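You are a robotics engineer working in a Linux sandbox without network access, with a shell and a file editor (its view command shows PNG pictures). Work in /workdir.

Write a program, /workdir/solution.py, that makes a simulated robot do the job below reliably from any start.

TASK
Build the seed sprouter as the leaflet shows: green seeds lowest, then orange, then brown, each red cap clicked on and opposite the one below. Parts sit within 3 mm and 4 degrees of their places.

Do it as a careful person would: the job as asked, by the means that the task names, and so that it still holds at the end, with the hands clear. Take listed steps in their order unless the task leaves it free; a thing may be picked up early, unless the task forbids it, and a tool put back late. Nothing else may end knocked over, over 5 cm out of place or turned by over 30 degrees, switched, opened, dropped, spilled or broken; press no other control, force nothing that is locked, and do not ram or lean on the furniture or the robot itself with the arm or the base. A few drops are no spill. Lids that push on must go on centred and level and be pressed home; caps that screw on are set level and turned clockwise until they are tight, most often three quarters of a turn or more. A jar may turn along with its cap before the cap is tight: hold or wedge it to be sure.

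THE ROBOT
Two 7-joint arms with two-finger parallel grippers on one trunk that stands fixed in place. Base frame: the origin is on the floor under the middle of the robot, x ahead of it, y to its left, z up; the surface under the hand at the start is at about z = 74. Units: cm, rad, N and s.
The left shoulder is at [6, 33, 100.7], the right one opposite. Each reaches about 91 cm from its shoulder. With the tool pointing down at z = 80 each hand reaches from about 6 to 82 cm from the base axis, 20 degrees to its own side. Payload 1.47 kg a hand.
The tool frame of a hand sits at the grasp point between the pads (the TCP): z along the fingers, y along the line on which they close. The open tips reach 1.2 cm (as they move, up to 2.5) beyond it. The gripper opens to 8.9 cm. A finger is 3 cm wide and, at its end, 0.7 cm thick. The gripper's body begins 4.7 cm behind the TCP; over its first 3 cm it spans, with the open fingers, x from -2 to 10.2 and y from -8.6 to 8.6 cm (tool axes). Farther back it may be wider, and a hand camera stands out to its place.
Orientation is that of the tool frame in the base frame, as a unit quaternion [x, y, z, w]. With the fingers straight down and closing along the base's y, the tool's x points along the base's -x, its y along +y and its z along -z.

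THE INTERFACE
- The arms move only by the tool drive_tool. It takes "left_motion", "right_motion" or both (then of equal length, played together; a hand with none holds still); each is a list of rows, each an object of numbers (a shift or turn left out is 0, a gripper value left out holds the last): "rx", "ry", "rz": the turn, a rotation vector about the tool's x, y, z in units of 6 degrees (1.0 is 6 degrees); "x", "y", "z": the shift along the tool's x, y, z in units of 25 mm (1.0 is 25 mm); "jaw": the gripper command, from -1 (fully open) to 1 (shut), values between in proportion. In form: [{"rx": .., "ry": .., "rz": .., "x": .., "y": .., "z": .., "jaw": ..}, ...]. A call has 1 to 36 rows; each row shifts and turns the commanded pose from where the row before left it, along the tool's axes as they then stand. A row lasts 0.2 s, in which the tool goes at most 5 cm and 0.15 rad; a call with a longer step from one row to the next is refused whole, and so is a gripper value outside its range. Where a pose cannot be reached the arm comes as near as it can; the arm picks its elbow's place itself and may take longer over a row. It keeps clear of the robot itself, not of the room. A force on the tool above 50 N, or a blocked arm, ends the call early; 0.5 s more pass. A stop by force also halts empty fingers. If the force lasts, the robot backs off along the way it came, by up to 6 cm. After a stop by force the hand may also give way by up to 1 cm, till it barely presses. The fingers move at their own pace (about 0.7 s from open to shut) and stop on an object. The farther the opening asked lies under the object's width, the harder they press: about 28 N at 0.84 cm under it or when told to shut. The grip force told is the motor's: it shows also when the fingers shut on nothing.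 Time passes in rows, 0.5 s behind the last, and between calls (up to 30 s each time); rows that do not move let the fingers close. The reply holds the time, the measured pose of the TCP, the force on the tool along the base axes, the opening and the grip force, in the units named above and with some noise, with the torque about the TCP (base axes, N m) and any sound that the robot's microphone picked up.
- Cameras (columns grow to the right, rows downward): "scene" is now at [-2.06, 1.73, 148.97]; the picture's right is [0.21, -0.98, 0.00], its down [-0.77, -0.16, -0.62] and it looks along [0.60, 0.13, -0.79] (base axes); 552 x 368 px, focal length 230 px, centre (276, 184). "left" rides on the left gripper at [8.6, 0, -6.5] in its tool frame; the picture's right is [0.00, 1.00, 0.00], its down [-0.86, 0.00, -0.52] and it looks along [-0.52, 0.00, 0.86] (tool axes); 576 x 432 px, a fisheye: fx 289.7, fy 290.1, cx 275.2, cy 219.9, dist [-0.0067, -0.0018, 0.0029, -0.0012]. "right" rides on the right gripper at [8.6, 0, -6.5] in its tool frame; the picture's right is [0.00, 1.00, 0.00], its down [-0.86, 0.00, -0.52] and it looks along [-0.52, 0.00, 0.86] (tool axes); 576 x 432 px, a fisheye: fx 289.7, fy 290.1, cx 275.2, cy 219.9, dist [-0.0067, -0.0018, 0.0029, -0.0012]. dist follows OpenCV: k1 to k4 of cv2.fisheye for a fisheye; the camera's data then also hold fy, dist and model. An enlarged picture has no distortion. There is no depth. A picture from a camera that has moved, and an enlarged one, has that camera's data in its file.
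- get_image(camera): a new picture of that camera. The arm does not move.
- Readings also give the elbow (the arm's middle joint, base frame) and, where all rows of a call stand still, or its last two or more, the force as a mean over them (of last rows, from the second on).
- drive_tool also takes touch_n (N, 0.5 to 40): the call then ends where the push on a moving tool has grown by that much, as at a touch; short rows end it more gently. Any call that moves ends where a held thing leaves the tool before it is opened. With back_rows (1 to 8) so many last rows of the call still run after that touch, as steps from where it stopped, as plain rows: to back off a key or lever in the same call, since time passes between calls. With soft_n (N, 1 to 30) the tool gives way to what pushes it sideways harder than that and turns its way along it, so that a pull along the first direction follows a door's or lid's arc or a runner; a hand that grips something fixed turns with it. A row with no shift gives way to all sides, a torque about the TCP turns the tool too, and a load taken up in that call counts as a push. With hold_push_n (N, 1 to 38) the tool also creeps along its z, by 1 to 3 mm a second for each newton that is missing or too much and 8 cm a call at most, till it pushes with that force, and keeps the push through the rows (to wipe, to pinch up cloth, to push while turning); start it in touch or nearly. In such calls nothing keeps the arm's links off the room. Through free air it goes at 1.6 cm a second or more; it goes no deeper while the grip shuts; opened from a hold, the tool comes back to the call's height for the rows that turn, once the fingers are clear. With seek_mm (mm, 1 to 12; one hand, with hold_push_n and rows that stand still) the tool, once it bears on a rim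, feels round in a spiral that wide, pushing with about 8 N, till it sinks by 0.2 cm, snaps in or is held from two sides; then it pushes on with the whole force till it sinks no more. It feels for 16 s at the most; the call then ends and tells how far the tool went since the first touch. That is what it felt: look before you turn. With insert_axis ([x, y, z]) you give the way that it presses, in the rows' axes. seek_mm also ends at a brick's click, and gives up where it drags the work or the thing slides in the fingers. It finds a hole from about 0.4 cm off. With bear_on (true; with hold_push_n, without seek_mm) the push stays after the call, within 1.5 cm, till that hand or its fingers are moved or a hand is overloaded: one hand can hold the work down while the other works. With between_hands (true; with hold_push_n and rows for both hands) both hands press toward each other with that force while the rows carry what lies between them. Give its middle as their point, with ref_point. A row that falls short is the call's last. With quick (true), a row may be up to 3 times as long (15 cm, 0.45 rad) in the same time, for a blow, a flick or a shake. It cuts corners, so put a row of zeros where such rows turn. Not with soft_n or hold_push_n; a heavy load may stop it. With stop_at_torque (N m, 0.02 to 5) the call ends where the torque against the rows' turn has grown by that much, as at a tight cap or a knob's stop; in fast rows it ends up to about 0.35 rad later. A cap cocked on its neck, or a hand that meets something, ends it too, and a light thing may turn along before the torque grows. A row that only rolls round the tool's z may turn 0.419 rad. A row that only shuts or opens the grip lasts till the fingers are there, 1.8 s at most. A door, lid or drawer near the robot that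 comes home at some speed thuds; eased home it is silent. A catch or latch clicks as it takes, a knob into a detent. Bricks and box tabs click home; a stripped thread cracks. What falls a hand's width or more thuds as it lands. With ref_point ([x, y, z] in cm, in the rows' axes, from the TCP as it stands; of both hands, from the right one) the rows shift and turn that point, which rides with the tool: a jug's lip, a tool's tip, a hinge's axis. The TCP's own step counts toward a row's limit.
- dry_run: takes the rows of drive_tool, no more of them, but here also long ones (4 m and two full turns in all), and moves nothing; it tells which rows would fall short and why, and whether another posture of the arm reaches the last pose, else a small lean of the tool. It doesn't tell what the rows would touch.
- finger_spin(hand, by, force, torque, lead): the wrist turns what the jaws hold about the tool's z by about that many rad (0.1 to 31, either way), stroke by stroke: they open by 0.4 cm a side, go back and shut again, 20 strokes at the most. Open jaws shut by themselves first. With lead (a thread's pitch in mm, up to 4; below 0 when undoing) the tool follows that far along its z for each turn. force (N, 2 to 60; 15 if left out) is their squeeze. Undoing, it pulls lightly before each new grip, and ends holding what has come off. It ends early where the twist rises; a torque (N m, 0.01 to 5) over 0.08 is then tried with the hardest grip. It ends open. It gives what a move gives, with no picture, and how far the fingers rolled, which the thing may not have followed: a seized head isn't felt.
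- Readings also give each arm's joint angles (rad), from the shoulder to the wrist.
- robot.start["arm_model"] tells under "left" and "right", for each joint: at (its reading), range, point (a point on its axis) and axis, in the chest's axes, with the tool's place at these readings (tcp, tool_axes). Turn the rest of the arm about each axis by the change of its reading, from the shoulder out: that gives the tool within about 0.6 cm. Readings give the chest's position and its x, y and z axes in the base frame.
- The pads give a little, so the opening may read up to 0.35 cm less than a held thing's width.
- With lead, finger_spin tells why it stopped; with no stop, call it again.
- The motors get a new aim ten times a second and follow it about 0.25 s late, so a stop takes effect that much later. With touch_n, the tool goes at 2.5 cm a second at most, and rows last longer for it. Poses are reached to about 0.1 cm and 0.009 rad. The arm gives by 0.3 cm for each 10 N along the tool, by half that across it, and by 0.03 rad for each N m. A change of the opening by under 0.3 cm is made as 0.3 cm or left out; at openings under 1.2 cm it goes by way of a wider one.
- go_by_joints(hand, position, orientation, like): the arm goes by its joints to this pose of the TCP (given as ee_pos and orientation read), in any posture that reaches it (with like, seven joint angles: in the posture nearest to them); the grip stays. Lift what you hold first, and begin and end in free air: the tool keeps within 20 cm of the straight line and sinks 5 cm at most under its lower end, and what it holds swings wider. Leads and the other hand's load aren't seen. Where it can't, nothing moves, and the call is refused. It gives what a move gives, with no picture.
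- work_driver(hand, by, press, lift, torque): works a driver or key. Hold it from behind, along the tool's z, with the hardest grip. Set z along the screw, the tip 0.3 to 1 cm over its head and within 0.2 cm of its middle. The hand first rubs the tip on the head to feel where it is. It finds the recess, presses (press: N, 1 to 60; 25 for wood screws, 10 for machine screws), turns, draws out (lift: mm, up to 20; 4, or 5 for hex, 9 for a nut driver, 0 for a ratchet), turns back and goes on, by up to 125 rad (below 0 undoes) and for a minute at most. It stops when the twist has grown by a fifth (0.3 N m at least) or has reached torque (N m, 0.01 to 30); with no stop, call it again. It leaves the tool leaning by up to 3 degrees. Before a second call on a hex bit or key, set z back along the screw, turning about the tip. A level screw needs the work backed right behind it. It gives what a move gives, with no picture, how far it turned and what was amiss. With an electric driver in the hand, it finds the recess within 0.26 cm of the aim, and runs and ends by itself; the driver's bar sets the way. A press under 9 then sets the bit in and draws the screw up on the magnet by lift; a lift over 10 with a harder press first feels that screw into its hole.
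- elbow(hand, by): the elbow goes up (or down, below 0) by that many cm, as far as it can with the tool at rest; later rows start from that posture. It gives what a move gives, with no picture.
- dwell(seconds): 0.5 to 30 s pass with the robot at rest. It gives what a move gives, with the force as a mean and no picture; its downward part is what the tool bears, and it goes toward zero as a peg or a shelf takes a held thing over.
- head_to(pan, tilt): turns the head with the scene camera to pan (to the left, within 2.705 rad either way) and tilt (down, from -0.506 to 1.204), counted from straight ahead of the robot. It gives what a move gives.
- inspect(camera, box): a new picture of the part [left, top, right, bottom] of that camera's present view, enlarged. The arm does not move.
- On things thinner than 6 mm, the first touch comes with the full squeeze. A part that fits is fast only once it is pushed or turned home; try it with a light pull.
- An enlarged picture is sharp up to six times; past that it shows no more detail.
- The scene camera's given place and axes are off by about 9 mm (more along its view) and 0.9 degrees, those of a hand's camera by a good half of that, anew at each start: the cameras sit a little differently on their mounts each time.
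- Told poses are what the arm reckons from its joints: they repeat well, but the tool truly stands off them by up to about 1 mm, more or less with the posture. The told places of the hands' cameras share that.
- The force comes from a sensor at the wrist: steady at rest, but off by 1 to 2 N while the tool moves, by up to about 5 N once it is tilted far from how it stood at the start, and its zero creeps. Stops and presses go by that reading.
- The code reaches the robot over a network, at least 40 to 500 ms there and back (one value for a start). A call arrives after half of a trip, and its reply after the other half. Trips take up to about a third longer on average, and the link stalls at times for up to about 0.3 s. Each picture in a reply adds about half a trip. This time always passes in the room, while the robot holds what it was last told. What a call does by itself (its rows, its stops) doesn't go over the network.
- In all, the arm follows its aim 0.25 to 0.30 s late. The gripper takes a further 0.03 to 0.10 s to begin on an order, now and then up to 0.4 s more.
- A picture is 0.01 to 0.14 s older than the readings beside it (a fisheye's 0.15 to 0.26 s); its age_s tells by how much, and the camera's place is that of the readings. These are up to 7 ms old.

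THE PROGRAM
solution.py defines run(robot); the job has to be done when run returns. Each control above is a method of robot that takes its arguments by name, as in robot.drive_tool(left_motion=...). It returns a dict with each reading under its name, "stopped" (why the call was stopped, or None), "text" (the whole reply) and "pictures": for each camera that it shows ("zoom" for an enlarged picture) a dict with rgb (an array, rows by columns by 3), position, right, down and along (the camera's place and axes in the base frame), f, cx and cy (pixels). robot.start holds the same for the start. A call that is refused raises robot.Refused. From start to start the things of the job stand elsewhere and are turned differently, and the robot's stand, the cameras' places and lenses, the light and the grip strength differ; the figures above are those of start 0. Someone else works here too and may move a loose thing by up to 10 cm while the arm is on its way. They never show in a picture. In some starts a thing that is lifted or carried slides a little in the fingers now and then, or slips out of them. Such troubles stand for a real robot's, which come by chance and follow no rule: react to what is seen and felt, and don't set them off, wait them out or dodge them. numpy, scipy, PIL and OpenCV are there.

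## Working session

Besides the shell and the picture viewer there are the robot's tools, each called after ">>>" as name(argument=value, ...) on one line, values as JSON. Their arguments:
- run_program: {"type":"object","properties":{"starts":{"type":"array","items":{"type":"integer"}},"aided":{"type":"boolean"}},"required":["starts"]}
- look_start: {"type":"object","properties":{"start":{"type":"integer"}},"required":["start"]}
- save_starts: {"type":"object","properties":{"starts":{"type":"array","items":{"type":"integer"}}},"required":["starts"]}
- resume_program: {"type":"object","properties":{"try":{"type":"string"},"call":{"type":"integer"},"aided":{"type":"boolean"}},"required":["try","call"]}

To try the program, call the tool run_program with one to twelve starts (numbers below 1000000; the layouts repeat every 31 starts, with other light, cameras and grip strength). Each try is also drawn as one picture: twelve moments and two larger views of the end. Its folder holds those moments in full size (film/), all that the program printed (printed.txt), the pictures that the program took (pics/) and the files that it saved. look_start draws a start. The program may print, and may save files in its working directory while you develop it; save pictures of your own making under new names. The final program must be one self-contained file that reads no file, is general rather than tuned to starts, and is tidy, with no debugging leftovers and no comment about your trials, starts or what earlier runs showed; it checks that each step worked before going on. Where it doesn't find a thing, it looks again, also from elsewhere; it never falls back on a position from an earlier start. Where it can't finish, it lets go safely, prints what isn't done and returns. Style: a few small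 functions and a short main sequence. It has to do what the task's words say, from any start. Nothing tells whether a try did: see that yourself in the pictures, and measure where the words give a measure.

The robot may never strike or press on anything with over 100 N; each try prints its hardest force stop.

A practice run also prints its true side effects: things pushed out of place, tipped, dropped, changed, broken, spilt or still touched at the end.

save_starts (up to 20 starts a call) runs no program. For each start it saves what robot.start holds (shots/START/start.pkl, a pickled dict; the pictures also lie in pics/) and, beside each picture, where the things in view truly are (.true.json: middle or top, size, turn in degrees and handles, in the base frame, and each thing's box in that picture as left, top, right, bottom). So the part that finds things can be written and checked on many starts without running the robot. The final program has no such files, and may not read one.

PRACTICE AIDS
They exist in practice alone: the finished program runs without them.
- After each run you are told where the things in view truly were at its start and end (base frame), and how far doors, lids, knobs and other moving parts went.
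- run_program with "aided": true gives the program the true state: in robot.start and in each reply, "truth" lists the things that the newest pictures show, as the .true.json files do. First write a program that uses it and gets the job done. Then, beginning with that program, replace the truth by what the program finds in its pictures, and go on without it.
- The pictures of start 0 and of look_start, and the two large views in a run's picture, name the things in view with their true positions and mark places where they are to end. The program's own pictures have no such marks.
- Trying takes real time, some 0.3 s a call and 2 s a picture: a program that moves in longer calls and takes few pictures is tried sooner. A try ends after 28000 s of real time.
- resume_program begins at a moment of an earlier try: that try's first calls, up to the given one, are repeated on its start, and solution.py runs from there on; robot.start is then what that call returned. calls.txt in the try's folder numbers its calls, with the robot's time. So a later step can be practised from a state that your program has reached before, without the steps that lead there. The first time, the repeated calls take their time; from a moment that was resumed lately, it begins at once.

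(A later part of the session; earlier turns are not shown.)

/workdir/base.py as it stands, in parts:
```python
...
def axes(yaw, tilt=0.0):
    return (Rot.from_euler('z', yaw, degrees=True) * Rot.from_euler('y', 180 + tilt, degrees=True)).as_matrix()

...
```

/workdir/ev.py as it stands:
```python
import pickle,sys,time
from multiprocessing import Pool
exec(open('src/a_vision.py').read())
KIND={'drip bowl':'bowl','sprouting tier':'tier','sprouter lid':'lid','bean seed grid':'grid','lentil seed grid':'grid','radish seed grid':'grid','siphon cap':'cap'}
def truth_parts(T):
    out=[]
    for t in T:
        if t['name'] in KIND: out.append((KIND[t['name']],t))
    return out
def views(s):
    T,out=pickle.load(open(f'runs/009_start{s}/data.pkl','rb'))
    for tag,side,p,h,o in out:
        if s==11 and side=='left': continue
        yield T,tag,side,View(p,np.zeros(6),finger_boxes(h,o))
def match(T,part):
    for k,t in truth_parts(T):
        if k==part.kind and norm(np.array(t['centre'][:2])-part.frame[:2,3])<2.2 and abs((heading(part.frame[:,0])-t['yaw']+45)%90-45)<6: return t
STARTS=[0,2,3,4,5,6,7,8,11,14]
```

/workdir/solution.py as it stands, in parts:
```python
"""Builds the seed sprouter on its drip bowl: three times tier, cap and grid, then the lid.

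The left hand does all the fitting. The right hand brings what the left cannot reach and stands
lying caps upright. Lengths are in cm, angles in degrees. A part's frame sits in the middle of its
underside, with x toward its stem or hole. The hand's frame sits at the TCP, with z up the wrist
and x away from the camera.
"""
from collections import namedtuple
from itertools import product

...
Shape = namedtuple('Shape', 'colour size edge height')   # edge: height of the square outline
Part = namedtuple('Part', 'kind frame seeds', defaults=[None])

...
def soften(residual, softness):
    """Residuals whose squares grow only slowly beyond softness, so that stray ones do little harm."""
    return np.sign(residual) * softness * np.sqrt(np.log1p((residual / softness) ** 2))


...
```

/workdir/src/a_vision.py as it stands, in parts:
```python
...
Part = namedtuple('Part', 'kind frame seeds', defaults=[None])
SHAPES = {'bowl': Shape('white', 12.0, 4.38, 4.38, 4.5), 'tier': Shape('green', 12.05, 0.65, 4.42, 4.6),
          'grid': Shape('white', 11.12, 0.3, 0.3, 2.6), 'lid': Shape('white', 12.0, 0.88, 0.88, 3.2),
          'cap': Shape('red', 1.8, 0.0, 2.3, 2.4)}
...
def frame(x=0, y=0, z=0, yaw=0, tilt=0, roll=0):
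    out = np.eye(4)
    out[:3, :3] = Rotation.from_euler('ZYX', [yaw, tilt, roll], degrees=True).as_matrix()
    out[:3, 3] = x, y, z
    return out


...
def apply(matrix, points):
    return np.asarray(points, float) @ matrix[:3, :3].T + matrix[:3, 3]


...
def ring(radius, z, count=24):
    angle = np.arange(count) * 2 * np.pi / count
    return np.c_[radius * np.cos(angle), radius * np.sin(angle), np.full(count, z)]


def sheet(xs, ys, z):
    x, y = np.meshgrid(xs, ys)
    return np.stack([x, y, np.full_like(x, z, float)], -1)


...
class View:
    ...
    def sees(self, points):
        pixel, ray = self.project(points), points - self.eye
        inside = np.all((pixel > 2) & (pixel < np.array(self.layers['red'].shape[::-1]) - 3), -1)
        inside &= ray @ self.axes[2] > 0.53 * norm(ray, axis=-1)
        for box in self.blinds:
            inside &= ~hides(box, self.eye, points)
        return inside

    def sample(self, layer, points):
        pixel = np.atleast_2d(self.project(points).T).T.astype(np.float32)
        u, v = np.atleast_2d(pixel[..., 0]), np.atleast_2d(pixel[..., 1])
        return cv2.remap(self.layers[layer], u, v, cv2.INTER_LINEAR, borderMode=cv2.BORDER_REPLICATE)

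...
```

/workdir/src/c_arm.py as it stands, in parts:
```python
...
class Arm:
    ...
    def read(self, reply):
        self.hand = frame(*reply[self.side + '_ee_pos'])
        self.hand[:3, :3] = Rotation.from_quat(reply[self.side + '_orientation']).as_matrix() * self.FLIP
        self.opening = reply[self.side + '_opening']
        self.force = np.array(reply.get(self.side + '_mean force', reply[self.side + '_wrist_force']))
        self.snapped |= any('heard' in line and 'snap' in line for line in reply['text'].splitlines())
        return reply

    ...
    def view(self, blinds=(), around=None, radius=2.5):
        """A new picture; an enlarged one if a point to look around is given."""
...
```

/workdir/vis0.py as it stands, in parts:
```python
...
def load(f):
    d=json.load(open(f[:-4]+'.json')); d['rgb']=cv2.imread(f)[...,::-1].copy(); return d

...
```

```bash
cd /workdir && cat > e3.py <<'E'
exec(open('ev.py').read())
res=pickle.load(open('e1.pkl','rb'))
V={}
def feats(view,part):
    shape=SHAPES[part.kind]
    axis=np.arange(-5,5.01,0.125); points=apply(part.frame,sheet(axis,axis,shape.edge)); radius=np.hypot(*np.meshgrid(axis,axis))
    seen=view.sees(points)
    if seen.mean()<0.5: return None
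    rgb=view.sample('rgb',points); grey=rgb.mean(-1)
    green=(rgb[...,1]>1.1*np.maximum(rgb[...,0],rgb[...,2]))[seen].mean()
    d=abs(grey/cv2.GaussianBlur(grey,(0,0),3)-1)
    grain=np.median(d[seen&(radius>4.4)]) if (seen&(radius>4.4)).any() else 0
    rp=apply(part.frame,np.stack([ring(r,shape.edge,120) for r in (3.0,3.4,3.8)]))
    sl=view.sample('white',rp).mean(0); sl=np.median(sl.reshape(12,10),0); slot=1-sl[[9,0,1]].min()/sl[3:8].mean()
    ridge=[]
    for q in range(4):
        p=apply(part.frame@frame(yaw=90*q),sheet([5.45,5.86,6.3],np.linspace(-5,5,20),shape.edge))
        w=view.sample('white',p); ridge.append(np.median(w[:,1]/np.maximum(w[:,0],w[:,2]))-1)
    inside=rgb[seen&(radius>1.5)]; order=inside[np.argsort(inside[:,2])]
    col=np.median(order[:len(order)//5],0)/np.median(order[-len(order)//5:],0)
    return dict(green=green,grain=grain,slot=slot,ridge=sorted(ridge),col=col,flat=np.percentile(grey[seen],5)/np.percentile(grey[seen],95))
out=[]
for s in STARTS:
    vs=[(tag,v) for T,tag,side,v in views(s)]
    for r in res:
        if r[0]==s and r[5]>0.6 and r[7]<22:
            cands=[v for tag,v in vs if tag==r[1]]
            v=min(cands,key=lambda v:abs(norm(r[6][:2,3]-v.eye[:2])-r[7]))
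            f=feats(v,Part(r[2],r[6]))
            if f: out.append((r,f))
pickle.dump(out,open('e3.pkl','wb'))
P=lambda a:np.round(np.percentile(a,[0,5,50,95,100]),3)
for kind,key in (('tier','green'),('grid','grain'),('lid','slot'),('lid','grain'),('bowl','grain'),('bowl','flat')):
    for ok in (1,0):
        a=[f[key] for r,f in out if r[2]==kind and bool(r[3])==ok]
        if a: print(kind,key,ok,len(a),P(a))
for i in range(3):
  for ok in (1,0): print('ridge',i,ok,P([f['ridge'][i] for r,f in out if r[2]=='bowl' and bool(r[3])==ok]))
for n in ('bean','lentil','radish'):
    c=np.array([f['col'] for r,f in out if r[3] and n in r[3]])
    print(n,len(c),'g/r',P(c[:,1]/c[:,0]),'b/r',P(c[:,2]/c[:,0]),'r',P(c[:,0]))
print([ (r[0],r[1],round(r[5],2),round(r[4],2),round(f['grain'],3)) for r,f in out if r[2]=='grid' and not r[3] and f['grain']>0.025 and r[5]>0.75])
E
python3 e3.py
```

```text
tier green 1 65 [0.89  0.986 1.    1.    1.   ]
tier green 0 1 [0.871 0.871 0.871 0.871 0.871]
grid grain 1 112 [0.066 0.09  0.143 0.266 0.287]
grid grain 0 172 [0.002 0.004 0.014 0.091 0.201]
lid slot 1 32 [0.276 0.288 0.428 0.59  0.603]
lid slot 0 194 [-0.078 -0.018  0.013  0.08   0.344]
lid grain 1 32 [0.003 0.004 0.006 0.009 0.01 ]
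lid grain 0 194 [0.005 0.009 0.074 0.243 0.305]
bowl grain 1 36 [0.01  0.011 0.016 0.039 0.042]
bowl grain 0 79 [0.002 0.004 0.021 0.158 0.26 ]
bowl flat 1 36 [0.477 0.489 0.53  0.579 0.588]
bowl flat 0 79 [0.212 0.252 0.473 0.874 0.955]
ridge 0 1 [-0.112 -0.07   0.163  0.269  0.306]
ridge 0 0 [-0.602 -0.255 -0.092 -0.022 -0.006]
ridge 1 1 [-0.05  -0.023  0.215  0.333  0.377]
ridge 1 0 [-0.271 -0.121 -0.03   0.018  0.214]
ridge 2 1 [0.133 0.162 0.263 0.407 0.418]
ridge 2 0 [-0.146 -0.086  0.082  0.515  0.685]
bean 41 g/r [1.019 1.033 1.079 1.18  1.205] b/r [0.741 0.778 0.898 0.951 0.962] r [0.333 0.348 0.427 0.573 0.621]
lentil 43 g/r [0.63  0.652 0.723 0.828 0.852] b/r [0.417 0.454 0.595 0.743 0.784] r [0.69  0.718 0.753 0.802 0.817]
radish 28 g/r [0.869 0.892 0.947 0.984 0.987] b/r [0.81  0.83  0.905 0.966 0.976] r [0.426 0.449 0.566 0.714 0.761]
[(3, 'D', np.float64(0.79), 0.51, np.float32(0.048)), (3, 'D', np.float64(0.78), 0.49, np.float32(0.086)), (5, 'D', np.float64(0.86), 0.45, np.float32(0.065)), (7, 'C', np.float64(0.81), 0.68, np.float32(0.028)), (7, 'sprouter lid', np.float64(0.83), 0.69, np.float32(0.034)), (7, 'sprouter lid', np.float64(0.85), 0.51, np.float32(0.03)), (8, 'sprouting tier', np.float64(0.75), 0.4, np.float32(0.044)), (8, 'sprouter lid', np.float64(0.77), 0.64, np.float32(0.028)), (14, 'bean seed grid', np.float64(0.81), 0.39, np.float32(0.026)), (14, 'lentil seed grid', np.float64(0.85), 0.69, np.float32(0.028))]
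```

```bash
cd /workdir && python3 - <<'E'
import pickle,numpy as np
s=pickle.load(open('shots/0/start.pkl','rb'))
for side in ('left','right'):
    m=s['arm_model'][side]; print(side,{k:np.round(v,2).tolist() for k,v in m.items()})
print([k for k in s])
E
cat runs/009_start2/printed.txt | cut -c1-200; cat runs/009_start3/printed.txt | cut -c1-200
```

```text
A True [ 51.  50.  98. 135.  25.   0.] [0.03 0.04 0.05] 0.05 [0.159, -0.066, -0.663, 2.119, 0.456, 0.997, -1.529]
B True [ 54.  19.  98. 105.  25.  -0.] [ 0.01 -0.08 -0.04] 0.04 [0.443, -0.04, -0.302, 2.114, 0.483, 0.946, -1.435]
C True [35. 24. 98. 60. 25.  0.] [-0.03 -0.04 -0.04] 0.5 [0.478, -0.503, -0.408, 2.45, 0.218, 1.335, -2.032]
drip bowl True [ 62.  24.  90. 105.  15.   0.] [0.03 0.03 0.11] 0.06 [0.44, 0.361, -0.414, 1.831, 0.482, 0.948, -1.529]
bean seed grid True [53.  8. 89. 90. 15.  0.] [-0.02  0.07  0.01] 0.04 [0.641, 0.243, -0.246, 2.016, 0.417, 0.826, -1.442]
sprouting tier True [ 57.  55.  91. 150.  15.   0.] [ 0.06 -0.01  0.12] 0.03 [0.148, 0.344, -0.696, 1.897, 0.564, 0.92, -1.363]
sprouter lid True [ 60.  41.  89. 135.  15.   0.] [-0.03  0.02 -0.06] 0.03 [0.346, 0.297, -0.613, 1.984, 0.534, 0.841, -1.365]
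D True [ 57. -12.  98. -90.  25.   0.] [-0.05  0.01  0.08] 0.07 [0.934, 0.244, -0.777, 1.82, 0.668, 1.155, -1.672]
E True [ 41. -23.  98. -75.  25.   0.] [-0.02 -0.06 -0.09] 0.23 [0.869, -0.428, -0.749, 2.347, 0.166, 1.161, -1.735]
lentil seed grid True [  63.   -5.   91. -135.   15.    0.] [ 0.07 -0.04 -0.05] 0.04 [0.97, 0.503, -0.648, 1.7, 0.529, 0.843, -0.684]
radish seed grid True [  63.  -21.   91. -150.   15.    0.] [-0.03 -0.09 -0.01] 0.0 [0.916, 0.349, -0.791, 1.941, 0.496, 0.756, -0.667]
cap True [  52.  -18.   87. -135.   15.    0.] [-0.02  0.04  0.01] 0.05 [1.035, 0.066, -0.754, 2.344, 0.335, 0.538, -0.766]
cap True [  51.  -31.   87. -120.   15.    0.] [ 0.08 -0.04  0.06] 0.11 [0.843, -0.014, -0.864, 2.377, 0.351, 0.677, -1.337]
cap True [  53.  -23.   87. -120.   15.    0.] [-0.04 -0.   -0.01] 0.04 [0.984, 0.11, -0.855, 2.285, 0.469, 0.675, -1.264]
A True [ 51.  50.  98. 135.  25.   0.] [ 0.04  0.04 -0.05] 0.05 [1.028, -0.48, -1.393, 2.133, -0.089, 0.925, -1.126]
B True [ 54.  19.  98. 105.  25.  -0.] [ 0.12 -0.03  0.06] 0.04 [1.616, -0.314, -1.381, 2.136, 0.098, 0.855, -1.147]
C True [35. 24. 98. 60. 25.  0.] [-0.    0.05 -0.07] 0.5 [1.173, -0.867, -0.935, 2.447, -0.232, 1.342, -1.576]
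drip bowl True [ 54.  33.  90. 120.  15.   0.] [ 0.02 -0.02  0.03] 0.04 [1.676, -0.286, -1.716, 2.236, -0.072, 0.738, -1.063]
bean seed grid True [ 57.  18.  89. 105.  15.   0.] [ 0.01 -0.09  0.05] 0.03 [2.288, -0.463, -1.983, 2.065, -0.276, 0.766, -0.883]
sprouting tier True [  68.   60.   91. -165.   15.    0.] [ 0.02  0.05 -0.13] 0.26 [2.328, -0.644, -2.623, 1.478, -0.349, 0.853, 0.033]
sprouter lid True [ 65.  45.  89. 180.  15.   0.] [-0.02 -0.03 -0.03] 0.0 [2.337, -0.433, -2.482, 1.874, -0.325, 0.677, 0.005]
D True [ 57. -12.  98. -90.  25.   0.] [ 0.13 -0.08 -0.24] 0.07 [0.476, 0.192, -0.262, 1.831, 0.538, 1.089, -1.588]
E True [ 41. -23.  98. -75.  25.   0.] [ 0.02 -0.1   0.03] 0.23 [0.38, -0.323, -0.319, 2.337, 0.354, 1.21, -1.895]
lentil seed grid True [  68.    8.   91. -150.   15.    0.] [-0.19  0.1  -0.19] 1.55 [0.719, 0.86, -0.234, 1.025, 0.194, 1.014, -0.021]
radish seed grid True [  71.  -10.   91. -165.   15.    0.] [ 0.04 -0.02  0.1 ] 0.43 [0.569, 0.642, -0.309, 1.401, 0.211, 0.866, -0.04]
cap True [  50.   -7.   87. -150.   15.    0.] [-0.07  0.12 -0.01] 0.02 [0.84, 0.108, -0.291, 2.292, 0.042, 0.483, 0.002]
cap True [  50.  -13.   87. -150.   15.    0.] [ 0.06 -0.03  0.03] 0.08 [0.761, 0.021, -0.333, 2.396, 0.061, 0.466, -0.145]
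cap True [  56.   -8.   87. -150.   15.    0.] [-0.02  0.1  -0.01] 0.0 [0.745, 0.255, -0.281, 2.101, 0.171, 0.541, -0.18]Traceback (most recent call last):
  File "<stdin>", line 4, in <module>
    return _wrapfunc(a, 'round', decimals=decimals, out=out)
    return _wrapit(obj, method, *args, **kwds)
    result = getattr(arr, method)(*args, **kwds)
numpy._core._exceptions._UFuncOutputCastingError: Cannot cast ufunc 'multiply' output from dtype('float64') to dtype('bool') with casting rule 'same_kind'
```

```bash
cd /workdir && python3 - <<'E'
import pickle,numpy as np
s=pickle.load(open('shots/0/start.pkl','rb'))
for side in ('left','right'):
    m=s['arm_model'][side]; print(side,m)
print([k for k in s])
for i in range(16):
    s=pickle.load(open(f'shots/{i}/start.pkl','rb')); print(i,s['left_joint angles'],s['right_joint angles'], np.round(s['left_ee_pos']),np.round(s['right_ee_pos']))
E
cat base.py | tail -30; ls runs/006_start0; sed -n 30,60p runs/006_start0/calls.txt | cut -c1-200
```

```text
left {'at': [0.64734, -0.42115, -0.2878, 2.22198, -0.12113, 1.32575, -2.72935], 'range': [[-3.05433, 3.05433], [-2.02458, 2.05949], [-3.05433, 3.05433], [-0.05236, 3.15905], [-3.05433, 3.05433], [-1.65806, 3.10669], [-3.05433, 3.05433]], 'point': [[6.0, 33.0, 0.0], [6.0, 33.0, 0.0], [-3.56, 40.22, 26.74], [1.01, 38.64, 28.8], [33.53, 25.42, 28.0], [33.53, 25.42, 28.0], [40.51, 22.38, 18.31]], 'axis': [[0.0, 0.0, -1.0], [0.603, 0.7977, 0.0], [0.3261, -0.2465, -0.9126], [0.3716, 0.9211, -0.116], [-0.8891, 0.389, 0.2413], [0.4012, 0.916, 0.0012], [-0.0017, -0.0006, 1.0]], 'slides': [False, False, False, False, False, False, False], 'tcp': [40.53, 22.39, 3.33], 'tool_axes': [[-1.0, 0.0005, -0.0017], [0.0005, 1.0, 0.0006], [0.0017, 0.0006, -1.0]]}
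right {'at': [1.45421, -0.32917, -0.88122, 2.06752, -0.26197, 1.29678, -2.46947], 'range': [[-3.05433, 3.05433], [-2.02458, 2.05949], [-3.05433, 3.05433], [-0.05236, 3.15905], [-3.05433, 3.05433], [-1.65806, 3.10669], [-3.05433, 3.05433]], 'point': [[6.0, -33.0, 0.0], [6.0, -33.0, 0.0], [4.9, -42.41, 27.73], [9.29, -39.74, 28.81], [37.92, -19.5, 26.76], [37.92, -19.5, 26.76], [43.86, -14.77, 17.07]], 'axis': [[0.0, 0.0, 1.0], [-0.9932, 0.1163, 0.0], [-0.0376, -0.321, 0.9463], [-0.547, 0.7991, 0.2494], [0.7532, 0.5999, -0.2701], [-0.623, 0.7822, 0.0], [0.0003, 0.0003, -1.0]], 'slides': [False, False, False, False, False, False, False], 'tcp': [43.87, -14.76, 2.09], 'tool_axes': [[-1.0, -0.0005, -0.0003], [-0.0005, 1.0, 0.0003], [0.0003, 0.0003, -1.0]]}
['stopped', 'text', 'time', 'left_ee_pos', 'left_orientation', 'left_wrist_force', 'left_moment', 'left_opening', 'left_grip_force', 'left_joint angles', 'left_elbow', 'right_ee_pos', 'right_orientation', 'right_wrist_force', 'right_moment', 'right_opening', 'right_grip_force', 'right_joint angles', 'right_elbow', 'chest position', 'chest axes', 'head pan, tilt', 'pictures', 'arm_model']
0 [0.648, -0.421, -0.288, 2.222, -0.12, 1.326, -2.73] [1.454, -0.33, -0.881, 2.068, -0.262, 1.297, -2.47] [ 41.  22. 104.] [ 44. -15. 103.]
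1 [1.454, -0.749, -0.791, 2.087, -0.506, 1.623, -2.353] [0.445, -0.063, 0.094, 1.96, 0.007, 1.244, -2.604] [ 40.  24. 109.] [ 45.  -9. 102.]
2 [0.672, -0.325, -0.258, 2.089, -0.084, 1.368, -2.697] [1.339, -0.408, -1.04, 2.166, -0.372, 1.215, -2.67] [ 42.  19. 106.] [ 47. -26.  99.]
3 [1.408, -0.812, -0.808, 2.227, -0.555, 1.546, -2.342] [0.812, -0.248, -0.136, 1.955, -0.033, 1.433, -2.459] [ 39.  25. 105.] [ 38.  -8. 109.]
4 [1.068, -0.419, -0.394, 2.091, -0.159, 1.442, -2.417] [1.773, -0.426, -1.496, 1.95, -0.449, 1.257, -2.71] [ 37.  13. 108.] [ 53. -29.  99.]
5 [1.51, -0.543, -1.091, 2.087, -0.489, 1.353, -2.541] [0.639, -0.113, -0.127, 2.016, -0.014, 1.237, -2.621] [ 47.  25. 102.] [ 45. -11. 102.]
6 [1.491, -0.597, -0.846, 2.042, -0.435, 1.527, -2.381] [0.534, -0.072, 0.003, 1.967, 0.0, 1.246, -2.604] [ 42.  20. 108.] [ 45. -10. 102.]
7 [1.168, -0.375, -0.731, 2.026, -0.251, 1.405, -2.628] [1.044, -0.386, -0.365, 2.03, -0.136, 1.475, -2.428] [ 45.  22. 106.] [ 37. -12. 109.]
8 [0.747, -0.204, -0.264, 1.972, -0.054, 1.368, -2.642] [2.025, -0.679, -1.567, 1.808, -0.693, 1.389, -2.534] [ 44.  15. 106.] [ 56. -27.  98.]
9 [1.464, -0.593, -0.887, 2.19, -0.459, 1.375, -2.377] [0.81, -0.15, -0.302, 2.033, -0.047, 1.251, -2.616] [ 42.  20. 102.] [ 45. -13. 102.]
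10 [1.121, -0.583, -0.845, 2.056, -0.424, 1.504, -2.747] [0.791, -0.276, -0.133, 2.004, -0.038, 1.414, -2.473] [ 44.  33. 107.] [ 38.  -9. 108.]
11 [0.827, -0.443, -0.635, 2.103, -0.267, 1.414, -2.857] [0.642, -0.154, 0.066, 1.948, 0.01, 1.347, -2.438] [ 44.  32. 106.] [ 39.  -5. 106.]
12 [0.71, -0.122, -0.204, 2.073, -0.026, 1.189, -2.623] [1.335, -0.667, -0.773, 2.178, -0.449, 1.485, -2.421] [ 45.  12. 100.] [ 40. -23. 105.]
13 [0.935, -0.426, -0.3, 2.105, -0.124, 1.447, -2.464] [-1.285, 0.489, 1.702, 1.962, -0.506, 1.286, -2.553] [ 37.  14. 108.] [ 52. -24.  99.]
14 [0.492, -0.04, 0.056, 2.021, 0.002, 1.161, -2.595] [1.361, -0.606, -0.766, 2.072, -0.407, 1.536, -2.435] [45.  9. 99.] [ 41. -22. 108.]
15 [0.698, -0.227, -0.237, 2.054, -0.054, 1.309, -2.66] [1.47, -0.443, -0.86, 2.018, -0.335, 1.431, -2.433] [ 44.  16. 104.] [ 43. -17. 106.]
            goal = np.array(goal, float); d = goal-pose
            n = max(1, int(np.ceil(max(np.linalg.norm(d[:3])/step, np.linalg.norm(d[3:])/turn))))
            for i in range(1,n+1):
                q = pose + d*i/n; Q = axes(*q[3:])
                row = dict(zip(['x','y','z','rx','ry','rz'], map(float, [*(R.T@(q[:3]-p)/2.5), *(Rot.from_matrix(R.T@Q).as_rotvec(degrees=True)/6)])))
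                if jaw is not None: row['jaw'] = jaw
                out.append(row); p,R=q[:3],Q
            pose = goal
        return out
    def say(s, tag):
        r=s.r
        extra=[l for l in r['text'].split('\n') if not l.startswith(('left_','right_','time','chest','head','left joints','right joints'))]
        print(s.name[0], tag, np.round(s.pose,2), 'err', np.round(s.p-s.pose[:3],2), np.round(np.degrees(Rot.from_matrix(s.R@axes(*s.pose[3:]).T).as_rotvec()),1), 'F', r[s.name+'_wrist_force'], 'M', r[s.name+'_moment'], 'o', r[s.name+'_opening'], r[s.name+'_grip_force'], *extra)
    def go(s, *way, step=4.0, turn=8, jaw=None, cmd=False, still=0, **kw):
        rows = s.rows(way, step, turn, jaw, cmd)+[{}]*still
        for i in range(0, len(rows), 36):
            r = s.take(s.robot.drive_tool(**{s.name+'_motion': rows[i:i+36]}, **kw))
        s.pose=np.array(way[-1],float); s.say('go')
        return r
    def jaw(s, w):
        r = s.take(s.robot.drive_tool(**{s.name+'_motion': [{'jaw': 1-2*w/8.9}]})); s.say('jaw')
        return r
    def dwell(s,t=0.5):
        s.take(s.robot.dwell(seconds=t)); s.say('dwell')
    def q(s): print('   q', s.r[s.name+'_joint angles'], s.r[s.name+'_elbow'])
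def truth(robot, name):
    r=robot.get_image(camera='scene')
    for t in r.get('truth',[]):
        if name in t['name']: print('   T', t['name'], t['centre'], t['yaw'], t['tilt'])
def u(a): return np.array([np.cos(np.radians(a)), np.sin(np.radians(a))])
calls.txt
film
film.png
pics
printed.txt
solution.py
30 59.4 s drive_tool
31 59.6 s get_image
32 63.0 s drive_tool
33 63.2 s get_image
34 65.6 s drive_tool
35 67.9 s drive_tool
36 70.2 s drive_tool
37 72.5 s drive_tool
38 72.7 s get_image
39 74.9 s drive_tool
40 76.6 s drive_tool
41 76.8 s get_image
42 77.1 s get_image
43 80.3 s drive_tool
44 80.5 s get_image
45 82.8 s drive_tool
46 83.9 s drive_tool
47 84.1 s get_image
48 87.9 s drive_tool
49 88.0 s get_image
50 89.8 s drive_tool
51 90.0 s get_image
52 91.2 s drive_tool
53 93.7 s drive_tool
54 93.9 s get_image
55 94.2 s get_image
56 98.2 s drive_tool
57 100.3 s drive_tool
58 101.4 s drive_tool
59 101.6 s get_image
60 105.0 s drive_tool
```

```bash
cd /workdir && cat > src/a_vision.py <<'E'
"""Builds the seed sprouter on its drip bowl: three times tier, cap and grid, then the lid.

The left hand does all the fitting. What it cannot fit as it lies is first set down afresh by
either hand: far parts are brought nearer and lying caps are stood upright.

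Lengths are in cm, angles in degrees. A part's frame sits in the middle of its underside, with x
toward its stem or hole. A hand's frame sits at the TCP, with z up the wrist and x away from the
camera. A box is a frame with a low and a high corner in it.
"""
from collections import namedtuple
from itertools import product

import cv2
import numpy as np
from numpy.linalg import inv, norm
from scipy.ndimage import median_filter
from scipy.optimize import least_squares
from scipy.spatial.transform import Rotation

Part = namedtuple('Part', 'kind frame seeds', defaults=[None])
# skirt and edge are the heights of the outline on the sides turned to and away from the camera.
Shape = namedtuple('Shape', 'colour size skirt edge height')
SHAPES = {'bowl': Shape('white', 12.0, 4.38, 4.38, 4.5),
          'tier': Shape('green', 12.05, 0.65, 4.42, 4.6),
          'grid': Shape('white', 11.12, 0.3, 0.3, 2.6),
          'lid': Shape('white', 12.0, 0.88, 0.88, 3.2),
          'cap': Shape('red', 1.8, 0.0, 2.3, 2.4)}
CAP_PROFILE = [(0.84, 0), (0.9, 0.06), (0.9, 2.1), (0.86, 2.2), (0.66, 2.31), (0.35, 2.38), (0, 2.4)]
TABLE, BOARD = 74.0, 74.8
FOOT = 0.6                  # depth to which a tier or the lid plugs into the rim below
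FLOOR = 0.72                # height of a tier's floor
STEM, STEM_TOP = 3.4, 2.23  # the stem's distance from the middle, and its height
TIP = 2.5                   # reach of nearly shut fingers beyond the TCP
CAMERA = np.array([-8.6, 0, 6.5])
CAMERA_AXES = np.array([[0, 1, 0], [0.855, 0, 0.518], [0.518, 0, -0.855]])
SIGHT = 23                  # radius round the camera's foot in which things are told apart

# Doubt in a pose (x, y, z, yaw, tilt, roll) before it is fitted to a picture.
LOOSE = np.array([3, 3, 0.7, 8, 1.5, 1.5])
KNOWN = np.array([0.5, 0.5, 0.1, 3, 0.3, 0.3])
HELD = np.array([0.3, 0.1, 0.3, 4, 3, 1])


class Mishap(Exception):
    """Something did not go as planned."""


# ---------------------------------------------------------------- geometry

def frame(x=0, y=0, z=0, yaw=0, tilt=0, roll=0):
    out = np.eye(4)
    out[:3, :3] = Rotation.from_euler('ZYX', [yaw, tilt, roll], degrees=True).as_matrix()
    out[:3, 3] = x, y, z
    return out


def pose_of(matrix):
    return np.r_[matrix[:3, 3], Rotation.from_matrix(matrix[:3, :3]).as_euler('ZYX', degrees=True)]


def apply(matrix, points):
    return np.asarray(points, float) @ matrix[:3, :3].T + matrix[:3, 3]


def raised(matrix, by):
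    return frame(z=by) @ matrix


def heading(vector):
    return np.degrees(np.arctan2(vector[1], vector[0]))


def lean(matrix):
    return np.degrees(np.arccos(np.clip(matrix[2, 2], -1, 1)))


def middle(part):
    return apply(part.frame, [0, 0, SHAPES[part.kind].height / 2])


def apart(a, b):
    return norm(np.subtract(a[:2], b[:2]))


def ring(radius, z, count=24):
    angle = np.arange(count) * 2 * np.pi / count
    return np.c_[radius * np.cos(angle), radius * np.sin(angle), np.full(count, z)]


def sheet(xs, ys, z):
    x, y = np.meshgrid(xs, ys)
    return np.stack([x, y, np.full_like(x, z, float)], -1)


def block(matrix, half, low, high):
    return matrix, np.array([-half, -half, low]), np.array([half, half, high])


def boxes_of(part):
    """A part's body, and the knob of a grid or lid."""
    shape = SHAPES[part.kind]
    return [block(part.frame, shape.size / 2, 0, shape.edge + 0.15), block(part.frame, 0.9, 0, shape.height)]


def finger_boxes(hand, opening):
    boxes = [(hand, np.array([-2, -opening / 2 - 4.5, 4.6]), np.array([2, opening / 2 + 4.5, 12]))]
    for (thick, low, high), side in product([(0.9, -TIP, 0), (1.6, -0.5, 2.5), (4.5, 1.8, 4.7)], (1, -1)):
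        near, far = sorted([side * opening / 2, side * (opening / 2 + thick)])
        boxes.append((hand, np.array([-1.5, near, low]), np.array([1.5, far, high])))
    return boxes


def points_in(boxes):
    spans = [[np.linspace(a, b, int((b - a) / 1.6) + 2) for a, b in zip(low, high)] for _, low, high in boxes]
    return np.vstack([apply(box[0], list(product(*span))) for box, span in zip(boxes, spans)])


def gap(points, boxes):
    """The least distance between points and boxes; below 0 where they overlap."""
    least = np.inf
    for matrix, low, high in boxes:
        local = apply(inv(matrix), points)
        beyond = np.maximum(low - local, local - high)
        least = min(least, np.min(norm(np.maximum(beyond, 0), axis=-1) + np.minimum(beyond.max(-1), 0)))
    return least


def hides(box, eye, points):
    start = apply(inv(box[0]), eye)
    ray = apply(inv(box[0]), points) - start + 1e-9
    a, b = (box[1] - 0.2 - start) / ray, (box[2] + 0.2 - start) / ray
    return np.maximum(np.minimum(a, b).max(-1), 0) < np.minimum(np.maximum(a, b).min(-1), 1)


# ---------------------------------------------------------------- pictures

class View:
    """A hand camera's picture. mount: how the camera sits off its told place. blinds: boxes in the way."""

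    def __init__(self, picture, mount, blinds=()):
        self.picture, self.mount, self.blinds = picture, mount, blinds
        self.axes = np.array([picture['right'], picture['down'], picture['along']], float)
        self.place = np.array(picture['position'], float)
        self.eye = self.place + mount[:3] @ self.axes
        rgb = picture['rgb'].astype(np.float32)
        r, g, b = np.moveaxis(rgb, -1, 0)
        self.layers = {'rgb': rgb, 'green': (2 * g - r - b) / 6, 'white': (r + g + 2 * b) / 4,
                       'red': r - g - 1.5 * np.maximum(g - b, 0)}

    def project(self, points, mount=None):
        mount, pic = self.mount if mount is None else mount, self.picture
        turn = Rotation.from_rotvec(mount[3:], degrees=True).as_matrix()
        ray = ((points - self.place) @ self.axes.T - mount[:3]) @ turn
        if pic.get('model') == 'fisheye':
            radius = np.hypot(ray[..., 0], ray[..., 1]) + 1e-9
            angle = np.arctan2(radius, ray[..., 2])
            scale = angle * np.polyval([*pic['dist'][::-1], 1], np.minimum(angle, 1.2) ** 2) / radius
        else:
            scale = 1 / np.maximum(ray[..., 2], 1e-3)
        return ray[..., :2] * scale[..., None] * [pic['f'], pic.get('fy', pic['f'])] + [pic['cx'], pic['cy']]

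    def sees(self, points):
        pixel, ray = self.project(points), points - self.eye
        inside = np.all((pixel > 2) & (pixel < np.array(self.layers['red'].shape[::-1]) - 3), -1)
        inside &= ray @ self.axes[2] > 0.53 * norm(ray, axis=-1)
        for box in self.blinds:
            inside &= ~hides(box, self.eye, points)
        return inside

    def sample(self, layer, points):
        u, v = np.moveaxis(self.project(points).astype(np.float32), -1, 0)
        return cv2.remap(self.layers[layer], u, v, cv2.INTER_LINEAR, borderMode=cv2.BORDER_REPLICATE)

    def pixel_size(self, point):
        return norm(point - self.eye) / self.picture['f']

    def ground(self, z, half=SIGHT + 7, cell=0.25):
        """A square sheet of points at height z round the camera's foot."""
        axis = np.arange(-half, half + 0.01, cell)
        return sheet(self.eye[0] + axis, self.eye[1] + axis, z)


def blur(image, sigma):
    return cv2.GaussianBlur(image, (0, 0), sigma)


def soften(residual, softness):
    """Residuals whose squares grow only slowly beyond softness, so that stray ones do little harm."""
    return np.sign(residual) * softness * np.sqrt(np.log1p((residual / softness) ** 2))


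def adjust(matrix, about, doubt, misfit, softness):
    """Shifts and turns matrix along the axes of about so that misfit(matrix) gets small."""
    def moved(step):
        return about @ frame(*step) @ inv(about) @ matrix
    return moved(least_squares(lambda step: np.r_[soften(misfit(moved(step)), softness), step / doubt],
                               np.zeros(6), x_scale=doubt, max_nfev=30).x)


def trace_side(view, part, quarter, reach):
    """The straight edge near one side of an outline: model points, pixels, normals, samples in view."""
    shape, turn = SHAPES[part.kind], frame(yaw=90 * quarter)
    side, along, half = part.frame @ turn, np.linspace(-0.45, 0.45, 36) * shape.size, shape.size / 2
    height = shape.skirt if apply(inv(side), view.eye)[0] > half else shape.edge
    model = sheet([half], along, height)[:, 0]
    step = view.pixel_size(apply(side, model[18])) / 3
    count = int(reach / step) + 9
    strip = sheet(half + np.arange(-count, count + 1) * step, along, height)
    profile = np.mean([view.sample(shape.colour, apply(side, strip + [0, d, 0])) for d in (-0.1, 0, 0.1)], 0)
    seen = view.sees(apply(side, strip))
    fall = (np.roll(profile, 2, 1) - np.roll(profile, -2, 1)) * np.roll(seen, 4, 1) * np.roll(seen, -4, 1)
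    ends, rows = np.arange(8, 2 * count - 7, 1 + count // 40), np.arange(len(along))[:, None]
    lines = np.rint(np.linspace(*np.meshgrid(ends, ends), len(along))).astype(int).reshape(len(along), -1)
    score = (fall / (abs(fall) + 10))[rows, lines].sum(0)
    line = lines[:, np.argmax(score * (1 - 0.3 * (abs(lines - count) / count).mean(0)))]
    peak = line - 4 + fall[rows, line[:, None] + np.arange(-4, 5)].argmax(1)
    before, top, after = fall[rows, peak[:, None] + [-2, 0, 2]].T
    shift = np.clip((before - after) / np.minimum(before - 2 * top + after, -1e-6), -1.5, 1.5)
    found = model + np.outer((peak + shift - count) * step, [1, 0, 0])
    pixels = view.project(apply(side, found))
    tangent = view.project(apply(side, found + [0, 0.1, 0])) - pixels
    normals = tangent[:, ::-1] * [1, -1] / norm(tangent, axis=1, keepdims=True)
    good = (median_filter(fall[rows[:, 0], line], 9) > 2) & (top > 2) & (abs(peak - line) < 4)
    return apply(turn, model)[good], pixels[good], normals[good], seen[rows[:, 0], line]


def trace(view, part, reach):
    return [np.concatenate(column) for column in zip(*(trace_side(view, part, k, reach) for k in range(4)))]


def edge_misfit(view, edges, matrix, mount=None):
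    return ((view.project(apply(matrix, edges[0]), mount) - edges[1]) * edges[2]).sum(1)


def fit_square(view, part, doubt, about):
    """Fits a square part's outline. Gives the part and the share of its outline that was found."""
    fitted = part
    for reach, softness in ((0.8, 3.0), (0.25, 1.0), (0.02, 0.5)):
        edges = trace(view, fitted, reach)
        if len(edges[0]) < 25:
            return part, 0.0
        matrix = adjust(part.frame, about, doubt, lambda m: edge_misfit(view, edges, m), softness)
        fitted = part._replace(frame=matrix)
    return fitted, (abs(edge_misfit(view, edges, fitted.frame)) < 0.8).sum() / max(edges[3].sum(), 45)


def fit_cap(view, part, doubt, about):
    """Fits a cap to the nearest red patch of an enlarged picture, by its extent in every direction."""
    red, bright = blur(view.layers['red'], 1), blur(view.layers['rgb'][..., 0], 1)
    mask = (red > 0.3 * bright + 4) & (red > 0.5 * cv2.dilate(red, np.ones((9, 9))))
    mask = cv2.morphologyEx(mask.astype(np.uint8), cv2.MORPH_CLOSE, np.ones((9, 9)))
    size, centre = view.pixel_size(middle(part)), view.project(middle(part))
    patches = [patch[:, 0] for patch in cv2.findContours(mask, cv2.RETR_EXTERNAL, cv2.CHAIN_APPROX_NONE)[0]
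               if cv2.contourArea(patch) * size ** 2 > 1]
    if not patches:
        return part, 0.0
    directions = ring(1, 0, 48)[:, :2].T
    extent = (min(patches, key=lambda patch: apart(patch.mean(0), centre)) @ directions).max(0) + 0.4
    model = np.vstack([ring(radius, z, 36) for radius, z in CAP_PROFILE])

    def misfit(matrix):
        return ((view.project(apply(matrix, model)) @ directions).max(0) - extent) * size / 0.04
    matrix = adjust(part.frame, about, doubt, misfit, 2.0)
    return part._replace(frame=matrix), np.mean(np.exp(-misfit(matrix) ** 2))


def fit(view, part, doubt, about=None):
    about = frame(*middle(part)) if about is None else about
    return (fit_cap if part.kind == 'cap' else fit_square)(view, part, doubt, about)


def slopes_of(view, layer, points):
    """Direction of the edges in a top view, as vectors of at most unit length."""
    slope = np.dstack(np.gradient(blur(view.sample(layer, points), 0.8))[::-1])
    return (slope * (view.sees(points) / (norm(slope, axis=-1) + 1.5))[..., None]).astype(np.float32)


def square_guesses(view, kind, base, half):
    """Places at height base where the view shows a square outline of this kind's size."""
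    shape, ground = SHAPES[kind], view.ground(base, half)
    slopes = [slopes_of(view, shape.colour, ground + [0, 0, z]) for z in (shape.skirt, shape.edge)]
    size, cells = ground.shape[:2], shape.size / 0.25
    facing = np.arange(size[0]) > size[0] / 2
    best, best_yaw = np.full(size, -1, np.float32), np.zeros(size)
    for yaw in range(0, 90, 3):
        sides = []
        for quarter in range(4):
            warp = cv2.getRotationMatrix2D(((size[0] - 1) / 2,) * 2, yaw + 90 * quarter, 1)
            low, high = (cv2.warpAffine(cv2.transform(slope, warp[:1, :2]), warp, size) for slope in slopes)
            band = cv2.dilate(cv2.blur(np.where(facing, low, high), (1, int(0.9 * cells) | 1)), np.ones((1, 3)))
            sides.append(cv2.warpAffine(np.roll(band, round(cells / 2), 1), cv2.invertAffineTransform(warp), size))
        score = 0.7 * np.mean(sides, 0) + 0.3 * np.min(sides, 0)
        best_yaw[score > best], best = yaw, np.maximum(score, best)
    peaks = np.argwhere((best > 0.3) & (best == cv2.dilate(best, np.ones((17, 17)))))
    peaks = sorted(map(tuple, peaks), key=lambda peak: -best[peak])[:7]
    return [Part(kind, frame(*ground[peak], best_yaw[peak])) for peak in peaks]


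def looks_like(view, part):
    """What an outline holds: (kind, colour of the seeds)."""
    edge, axis = SHAPES[part.kind].edge, np.arange(-5, 5.01, 0.125)
    points, radius = apply(part.frame, sheet(axis, axis, edge)), np.hypot(*np.meshgrid(axis, axis))
    seen, rgb = view.sees(points), view.sample('rgb', points)
    if seen.mean() < 0.6:
        return None, None
    if np.mean((rgb[..., 1] > 1.1 * rgb[..., ::2].max(-1))[seen]) > 0.8:
        return 'tier', None
    grey = rgb.mean(-1) + 1
    if np.median(abs(grey / blur(grey, 3) - 1)[seen & (radius > 4.4)]) > 0.055:
        inside = rgb[seen & (radius > 4.6)]
        tones = np.array_split(inside[np.argsort(inside[:, 1])], 4)
        red_loss, green_loss, _ = 1 - tones[0].mean(0) / tones[-1].mean(0)
        return 'grid', ('green' if red_loss > green_loss else 'brown' if red_loss > 0.76 * green_loss else 'orange')
    spokes = view.sample('white', apply(part.frame, [ring(r, edge, 120) for r in (3.0, 3.4, 3.8)]))
    spokes = np.median(spokes.mean(0).reshape(12, 10), 0)
    if spokes[[9, 0, 1]].min() < 0.8 * spokes[3:8].mean():
        return 'lid', None
    across = sheet([5.45, 5.86, 6.3], axis, edge)
    rims = [view.sample('white', apply(part.frame @ frame(yaw=90 * k), across)) + 1 for k in range(4)]
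    ridged = [np.median(rim[:, 1] / rim[:, ::2].max(1)) > 1.05 for rim in rims]
    return ('bowl' if sum(ridged) >= 3 else None), None


def find_squares(view, kind, base, half=SIGHT + 7):
    """The parts of one kind that lie at about the height base, the plainest first."""
    found = []
    for part, share in sorted((fit(view, guess, LOOSE) for guess in square_guesses(view, kind, base, half)),
                              key=lambda fitted: -fitted[1]):
        if share < 0.6 or abs(part.frame[2, 3] - base) > 2 or apart(middle(part), view.eye) > half - 7:
            continue
        seen, seeds = looks_like(view, part)
        if seen == kind and all(apart(middle(part), middle(other)) > 9 for other in found):
            found.append(part._replace(seeds=seeds))
    return found


def find_caps(view, base, half=SIGHT):
    """Rough places of cap-sized red patches at about the height base."""
    points = view.ground(base + 1, half, 0.125)
    mask = (view.sample('red', points) > 0.3 * view.sample('rgb', points)[..., 0] + 4) & view.sees(points)
    count, labels = cv2.connectedComponents(cv2.erode(mask.astype(np.uint8), np.ones((5, 5))))
    patches = [points[labels == label] for label in range(1, count)]
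    return [Part('cap', frame(*patch.mean(0)[:2], base)) for patch in patches if 0.6 < len(patch) / 64 < 9]


def cap_pose(view, guess):
    """Whether a cap stands or lies, and which way its dome points. None if it is no cap."""
    ways = [frame()] + [frame(yaw=yaw, tilt=90) for yaw in range(0, 360, 60)]
    tries = [guess._replace(frame=frame(*middle(guess)) @ way @ frame(z=-1.2)) for way in ways]
    cap, share = max((fit(view, cap, LOOSE * [1, 1, 1, 8, 1, 1]) for cap in tries), key=lambda pair: pair[1])
    return cap if share > 0.5 else None


def faced(view, part):
    """The part with its x turned toward its stem or hole. None if the view does not show it plainly."""
    if part.kind not in ('tier', 'grid'):
        return part
    turns = [part.frame @ frame(yaw=90 * k) for k in range(4)]
    axis, height = np.linspace(-0.6, 0.6, 17), STEM_TOP if part.kind == 'tier' else SHAPES['grid'].edge
    patches = [view.sample('rgb', apply(turn, sheet(STEM + axis, axis, height))).mean(-1) + 1 for turn in turns]
    grain = np.array([np.std(blur(patch, 1) - blur(patch, 4)) / patch.mean() for patch in patches]) + 0.003
    marks = grain if part.kind == 'tier' else 1 / grain
    return part._replace(frame=turns[marks.argmax()]) if marks.max() > 1.5 * np.sort(marks)[-2] else None


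def bare_spots(view, radius):
    """Points with nothing but one even surface within radius, each with its brightness."""
    points = view.ground(TABLE, SIGHT, 0.5)
    tone = np.log(blur(view.sample('rgb', points), 0.8) + 10)
    even = (norm(np.gradient(tone, axis=(0, 1)), axis=0).max(-1) < 0.05) & view.sees(points)
    room = cv2.distanceTransform(np.pad(even, 1).astype(np.uint8), cv2.DIST_L2, 5)[1:-1, 1:-1] * 0.5
    return [(points[i, j], np.exp(tone[i, j].mean()) / 255)
            for i, j in np.argwhere(room > radius) if i % 4 == 0 and j % 4 == 0]


def solve_mount(sightings):
    """The camera's mount that makes several (view, part) of one square part agree. None if none does."""
    edges, first = [trace(view, part, 0.02) for view, part in sightings], sightings[0][1].frame

    def misfit(x):
        return np.concatenate([edge_misfit(view, found, first @ frame(*x[6:]), x[:6])
                               for (view, _), found in zip(sightings, edges)])
    rough = least_squares(lambda x: np.r_[misfit(x), x], np.zeros(12)).x
    fine = least_squares(lambda x: np.r_[soften(misfit(x), 0.5), x], rough).x
    return fine[:6] if np.percentile(abs(misfit(fine)), 80) < 0.8 else None
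E
cat > e4.py <<'E'
exec(open('ev.py').read())
COL={'bean':'green','lent':'orange','radi':'brown'}
def work(s):
    log=[];st=dict(n=0,faced=0,unfaced=0,caps=0)
    for T,tag,side,v in views(s):
        if tag=='cap':
            ts=[t for k,t in truth_parts(T) if k=='cap']; t=min(ts,key=lambda t:apart(t['centre'],v.eye))
            g=Part('cap',frame(t['centre'][0]+.4,t['centre'][1]-.3,74.4))
            ways = [frame()] + [frame(yaw=yaw, tilt=90) for yaw in range(0, 360, 60)]
            t0=time.time(); r=[fit(v,g._replace(frame=frame(*middle(g)) @ way @ frame(z=-1.2)),LOOSE*[1,1,1,8,1,1]) for way in ways]
            r.sort(key=lambda x:-x[1]); c=r[0][0]
            oth=max(x[1] for x in r if x[0].frame[:3,2]@c.frame[:3,2]<0.8)
            log.append(f"{s} cap d={np.round(middle(c)-t['centre'],2)} lean {lean(c.frame):.0f}/{t['tilt']} yaw {(heading(c.frame[:,2])-t['yaw']+180)%360-180:.0f} share {r[0][1]:.2f} other {oth:.2f} {time.time()-t0:.1f}s")
            continue
        for kind in ('tier','grid','lid','bowl'):
            got=set()
            for p in find_squares(v,kind,74 if kind=='bowl' else 74.8):
                t=match(T,p); st['n']+=1
                if not t: log.append(f'{s} {tag} FALSE {kind} {np.round(pose_of(p.frame),1)}'); continue
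                got.add(id(t))
                if kind=='grid' and p.seeds!=COL[t['name'][:4]]: log.append(f'{s} {tag} COLOUR {t["name"]} {p.seeds} {apart(middle(p),v.eye):.0f}')
                if kind in('grid','tier'):
                    f=faced(v,p)
                    if f is None:
                        st['unfaced']+=1
                        if apart(middle(p),v.eye)<10: log.append(f'{s} {tag} unfaced {kind} {apart(middle(p),v.eye):.0f}')
                    elif abs((heading(f.frame[:,0])-t['yaw']+180)%360-180)>10: log.append(f'{s} {tag} FACING {kind} {apart(middle(p),v.eye):.0f}')
                    else: st['faced']+=1
            for k,t in truth_parts(T):
                c=np.array(t['centre'])
                if k==kind and id(t) not in got and apart(c,v.eye)<21 and v.sees(c+ring(8,0)).mean()>0.9: log.append(f"{s} {tag} miss {t['name']} {apart(c,v.eye):.0f}")
        cs=find_caps(v,74.4); ts=[np.array(t['centre']) for k,t in truth_parts(T) if k=='cap']
        for c in cs:
            st['caps']+=1
            if min(apart(middle(c),t) for t in ts)>2: log.append(f'{s} {tag} FALSE cap {np.round(middle(c),1)}')
        for t in ts:
            if apart(t,v.eye)<21 and v.sees(t+ring(1.5,0)).all() and not any(apart(middle(c),t)<2 for c in cs): log.append(f'{s} {tag} miss cap {apart(t,v.eye):.0f}')
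    return '\n'.join(log+[str(st)])
if __name__=='__main__':
    t=time.time(); print('\n'.join(Pool(2).map(work,STARTS))); print(time.time()-t)
E
export OMP_NUM_THREADS=1; python3 e4.py
```

```text
0 cap d=[-0.06  0.29 -0.4 ] lean 90/90 yaw 1 share 0.91 other 0.65 0.3s
0 cap d=[-0.13  0.19 -0.65] lean 90/89 yaw 92 share 0.92 other 0.70 0.2s
0 cap d=[-0.03  0.36 -0.41] lean 90/90 yaw 0 share 0.91 other 0.66 0.2s
{'n': 27, 'faced': 19, 'unfaced': 2, 'caps': 8}
2 drip bowl miss drip bowl 0
2 radish seed grid FALSE grid [57.1  1.6 75.2 -1.8 -1.8  1.4]
2 cap d=[0.25 0.01 0.49] lean 90/90 yaw -1 share 0.90 other 0.66 0.3s
2 cap d=[0.16 0.09 0.27] lean 90/89 yaw -92 share 0.94 other 0.73 0.3s
2 cap d=[0.19 0.13 0.5 ] lean 90/90 yaw -1 share 0.91 other 0.68 0.3s
{'n': 22, 'faced': 16, 'unfaced': 0, 'caps': 11}
3 cap d=[-0.18 -0.5  -1.29] lean 90/90 yaw 0 share 0.92 other 0.67 0.2s
3 cap d=[-0.23 -0.52 -1.27] lean 90/90 yaw 1 share 0.92 other 0.68 0.3s
3 cap d=[-0.19 -0.48 -1.34] lean 0/0 yaw -62 share 0.99 other 0.25 0.3s
{'n': 26, 'faced': 17, 'unfaced': 1, 'caps': 15}
4 cap d=[-0.42 -0.39 -0.61] lean 90/90 yaw -0 share 0.98 other 0.75 0.2s
4 cap d=[-0.41 -0.31 -0.69] lean 90/89 yaw 92 share 0.89 other 0.68 0.3s
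4 cap d=[-0.47 -0.2  -0.6 ] lean 0/0 yaw -92 share 1.00 other 0.27 0.2s
{'n': 25, 'faced': 17, 'unfaced': 0, 'caps': 10}
5 D FALSE grid [61.8 12.5 75.8 -0.5 -0.  -0.5]
5 cap d=[-0.27  0.1  -0.05] lean 90/90 yaw 0 share 0.92 other 0.65 0.3s
5 cap d=[-0.05  0.21 -0.32] lean 89/88 yaw -95 share 0.93 other 0.76 0.3s
5 cap d=[-0.08  0.15 -0.12] lean 90/90 yaw -1 share 0.92 other 0.67 0.3s
{'n': 27, 'faced': 16, 'unfaced': 2, 'caps': 12}
6 cap d=[ 0.38  0.17 -0.24] lean 90/89 yaw -90 share 0.91 other 0.70 0.3s
6 cap d=[ 0.3   0.12 -0.05] lean 90/90 yaw 2 share 0.93 other 0.68 0.2s
6 cap d=[ 0.32  0.07 -0.17] lean 0/0 yaw -44 share 1.00 other 0.26 0.2s
{'n': 30, 'faced': 19, 'unfaced': 2, 'caps': 15}
7 cap d=[ 0.63 -0.04 -0.31] lean 90/90 yaw -1 share 0.91 other 0.67 0.2s
7 cap d=[ 0.3   0.51 -0.56] lean 89/88 yaw 94 share 0.94 other 0.74 0.2s
7 cap d=[ 0.54  0.35 -0.29] lean 0/0 yaw -50 share 1.00 other 0.26 0.2s
{'n': 26, 'faced': 18, 'unfaced': 2, 'caps': 9}
8 cap d=[-0.14  0.47  0.09] lean 90/90 yaw -0 share 0.92 other 0.69 0.2s
8 cap d=[-0.21  0.37 -0.08] lean 90/90 yaw -0 share 0.95 other 0.69 0.2s
8 cap d=[-0.11  0.53  0.02] lean 90/90 yaw 0 share 0.90 other 0.64 0.2s
{'n': 25, 'faced': 18, 'unfaced': 1, 'caps': 10}
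11 cap d=[-0.04 -0.27  0.22] lean 89/89 yaw -88 share 0.90 other 0.71 0.3s
11 cap d=[ 0.14 -0.25  0.29] lean 90/89 yaw -92 share 0.93 other 0.72 0.1s
11 cap d=[ 0.08 -0.23  0.43] lean 0/0 yaw 148 share 0.99 other 0.28 0.2s
{'n': 8, 'faced': 6, 'unfaced': 1, 'caps': 7}
14 cap d=[-0.34 -0.04 -0.61] lean 90/90 yaw -0 share 0.93 other 0.69 0.1s
14 cap d=[-0.34 -0.23 -0.7 ] lean 90/88 yaw 94 share 0.92 other 0.70 0.1s
14 cap d=[-0.41 -0.19 -0.66] lean 0/0 yaw -113 share 1.00 other 0.26 0.2s
{'n': 24, 'faced': 15, 'unfaced': 2, 'caps': 9}
216.65413069725037
```

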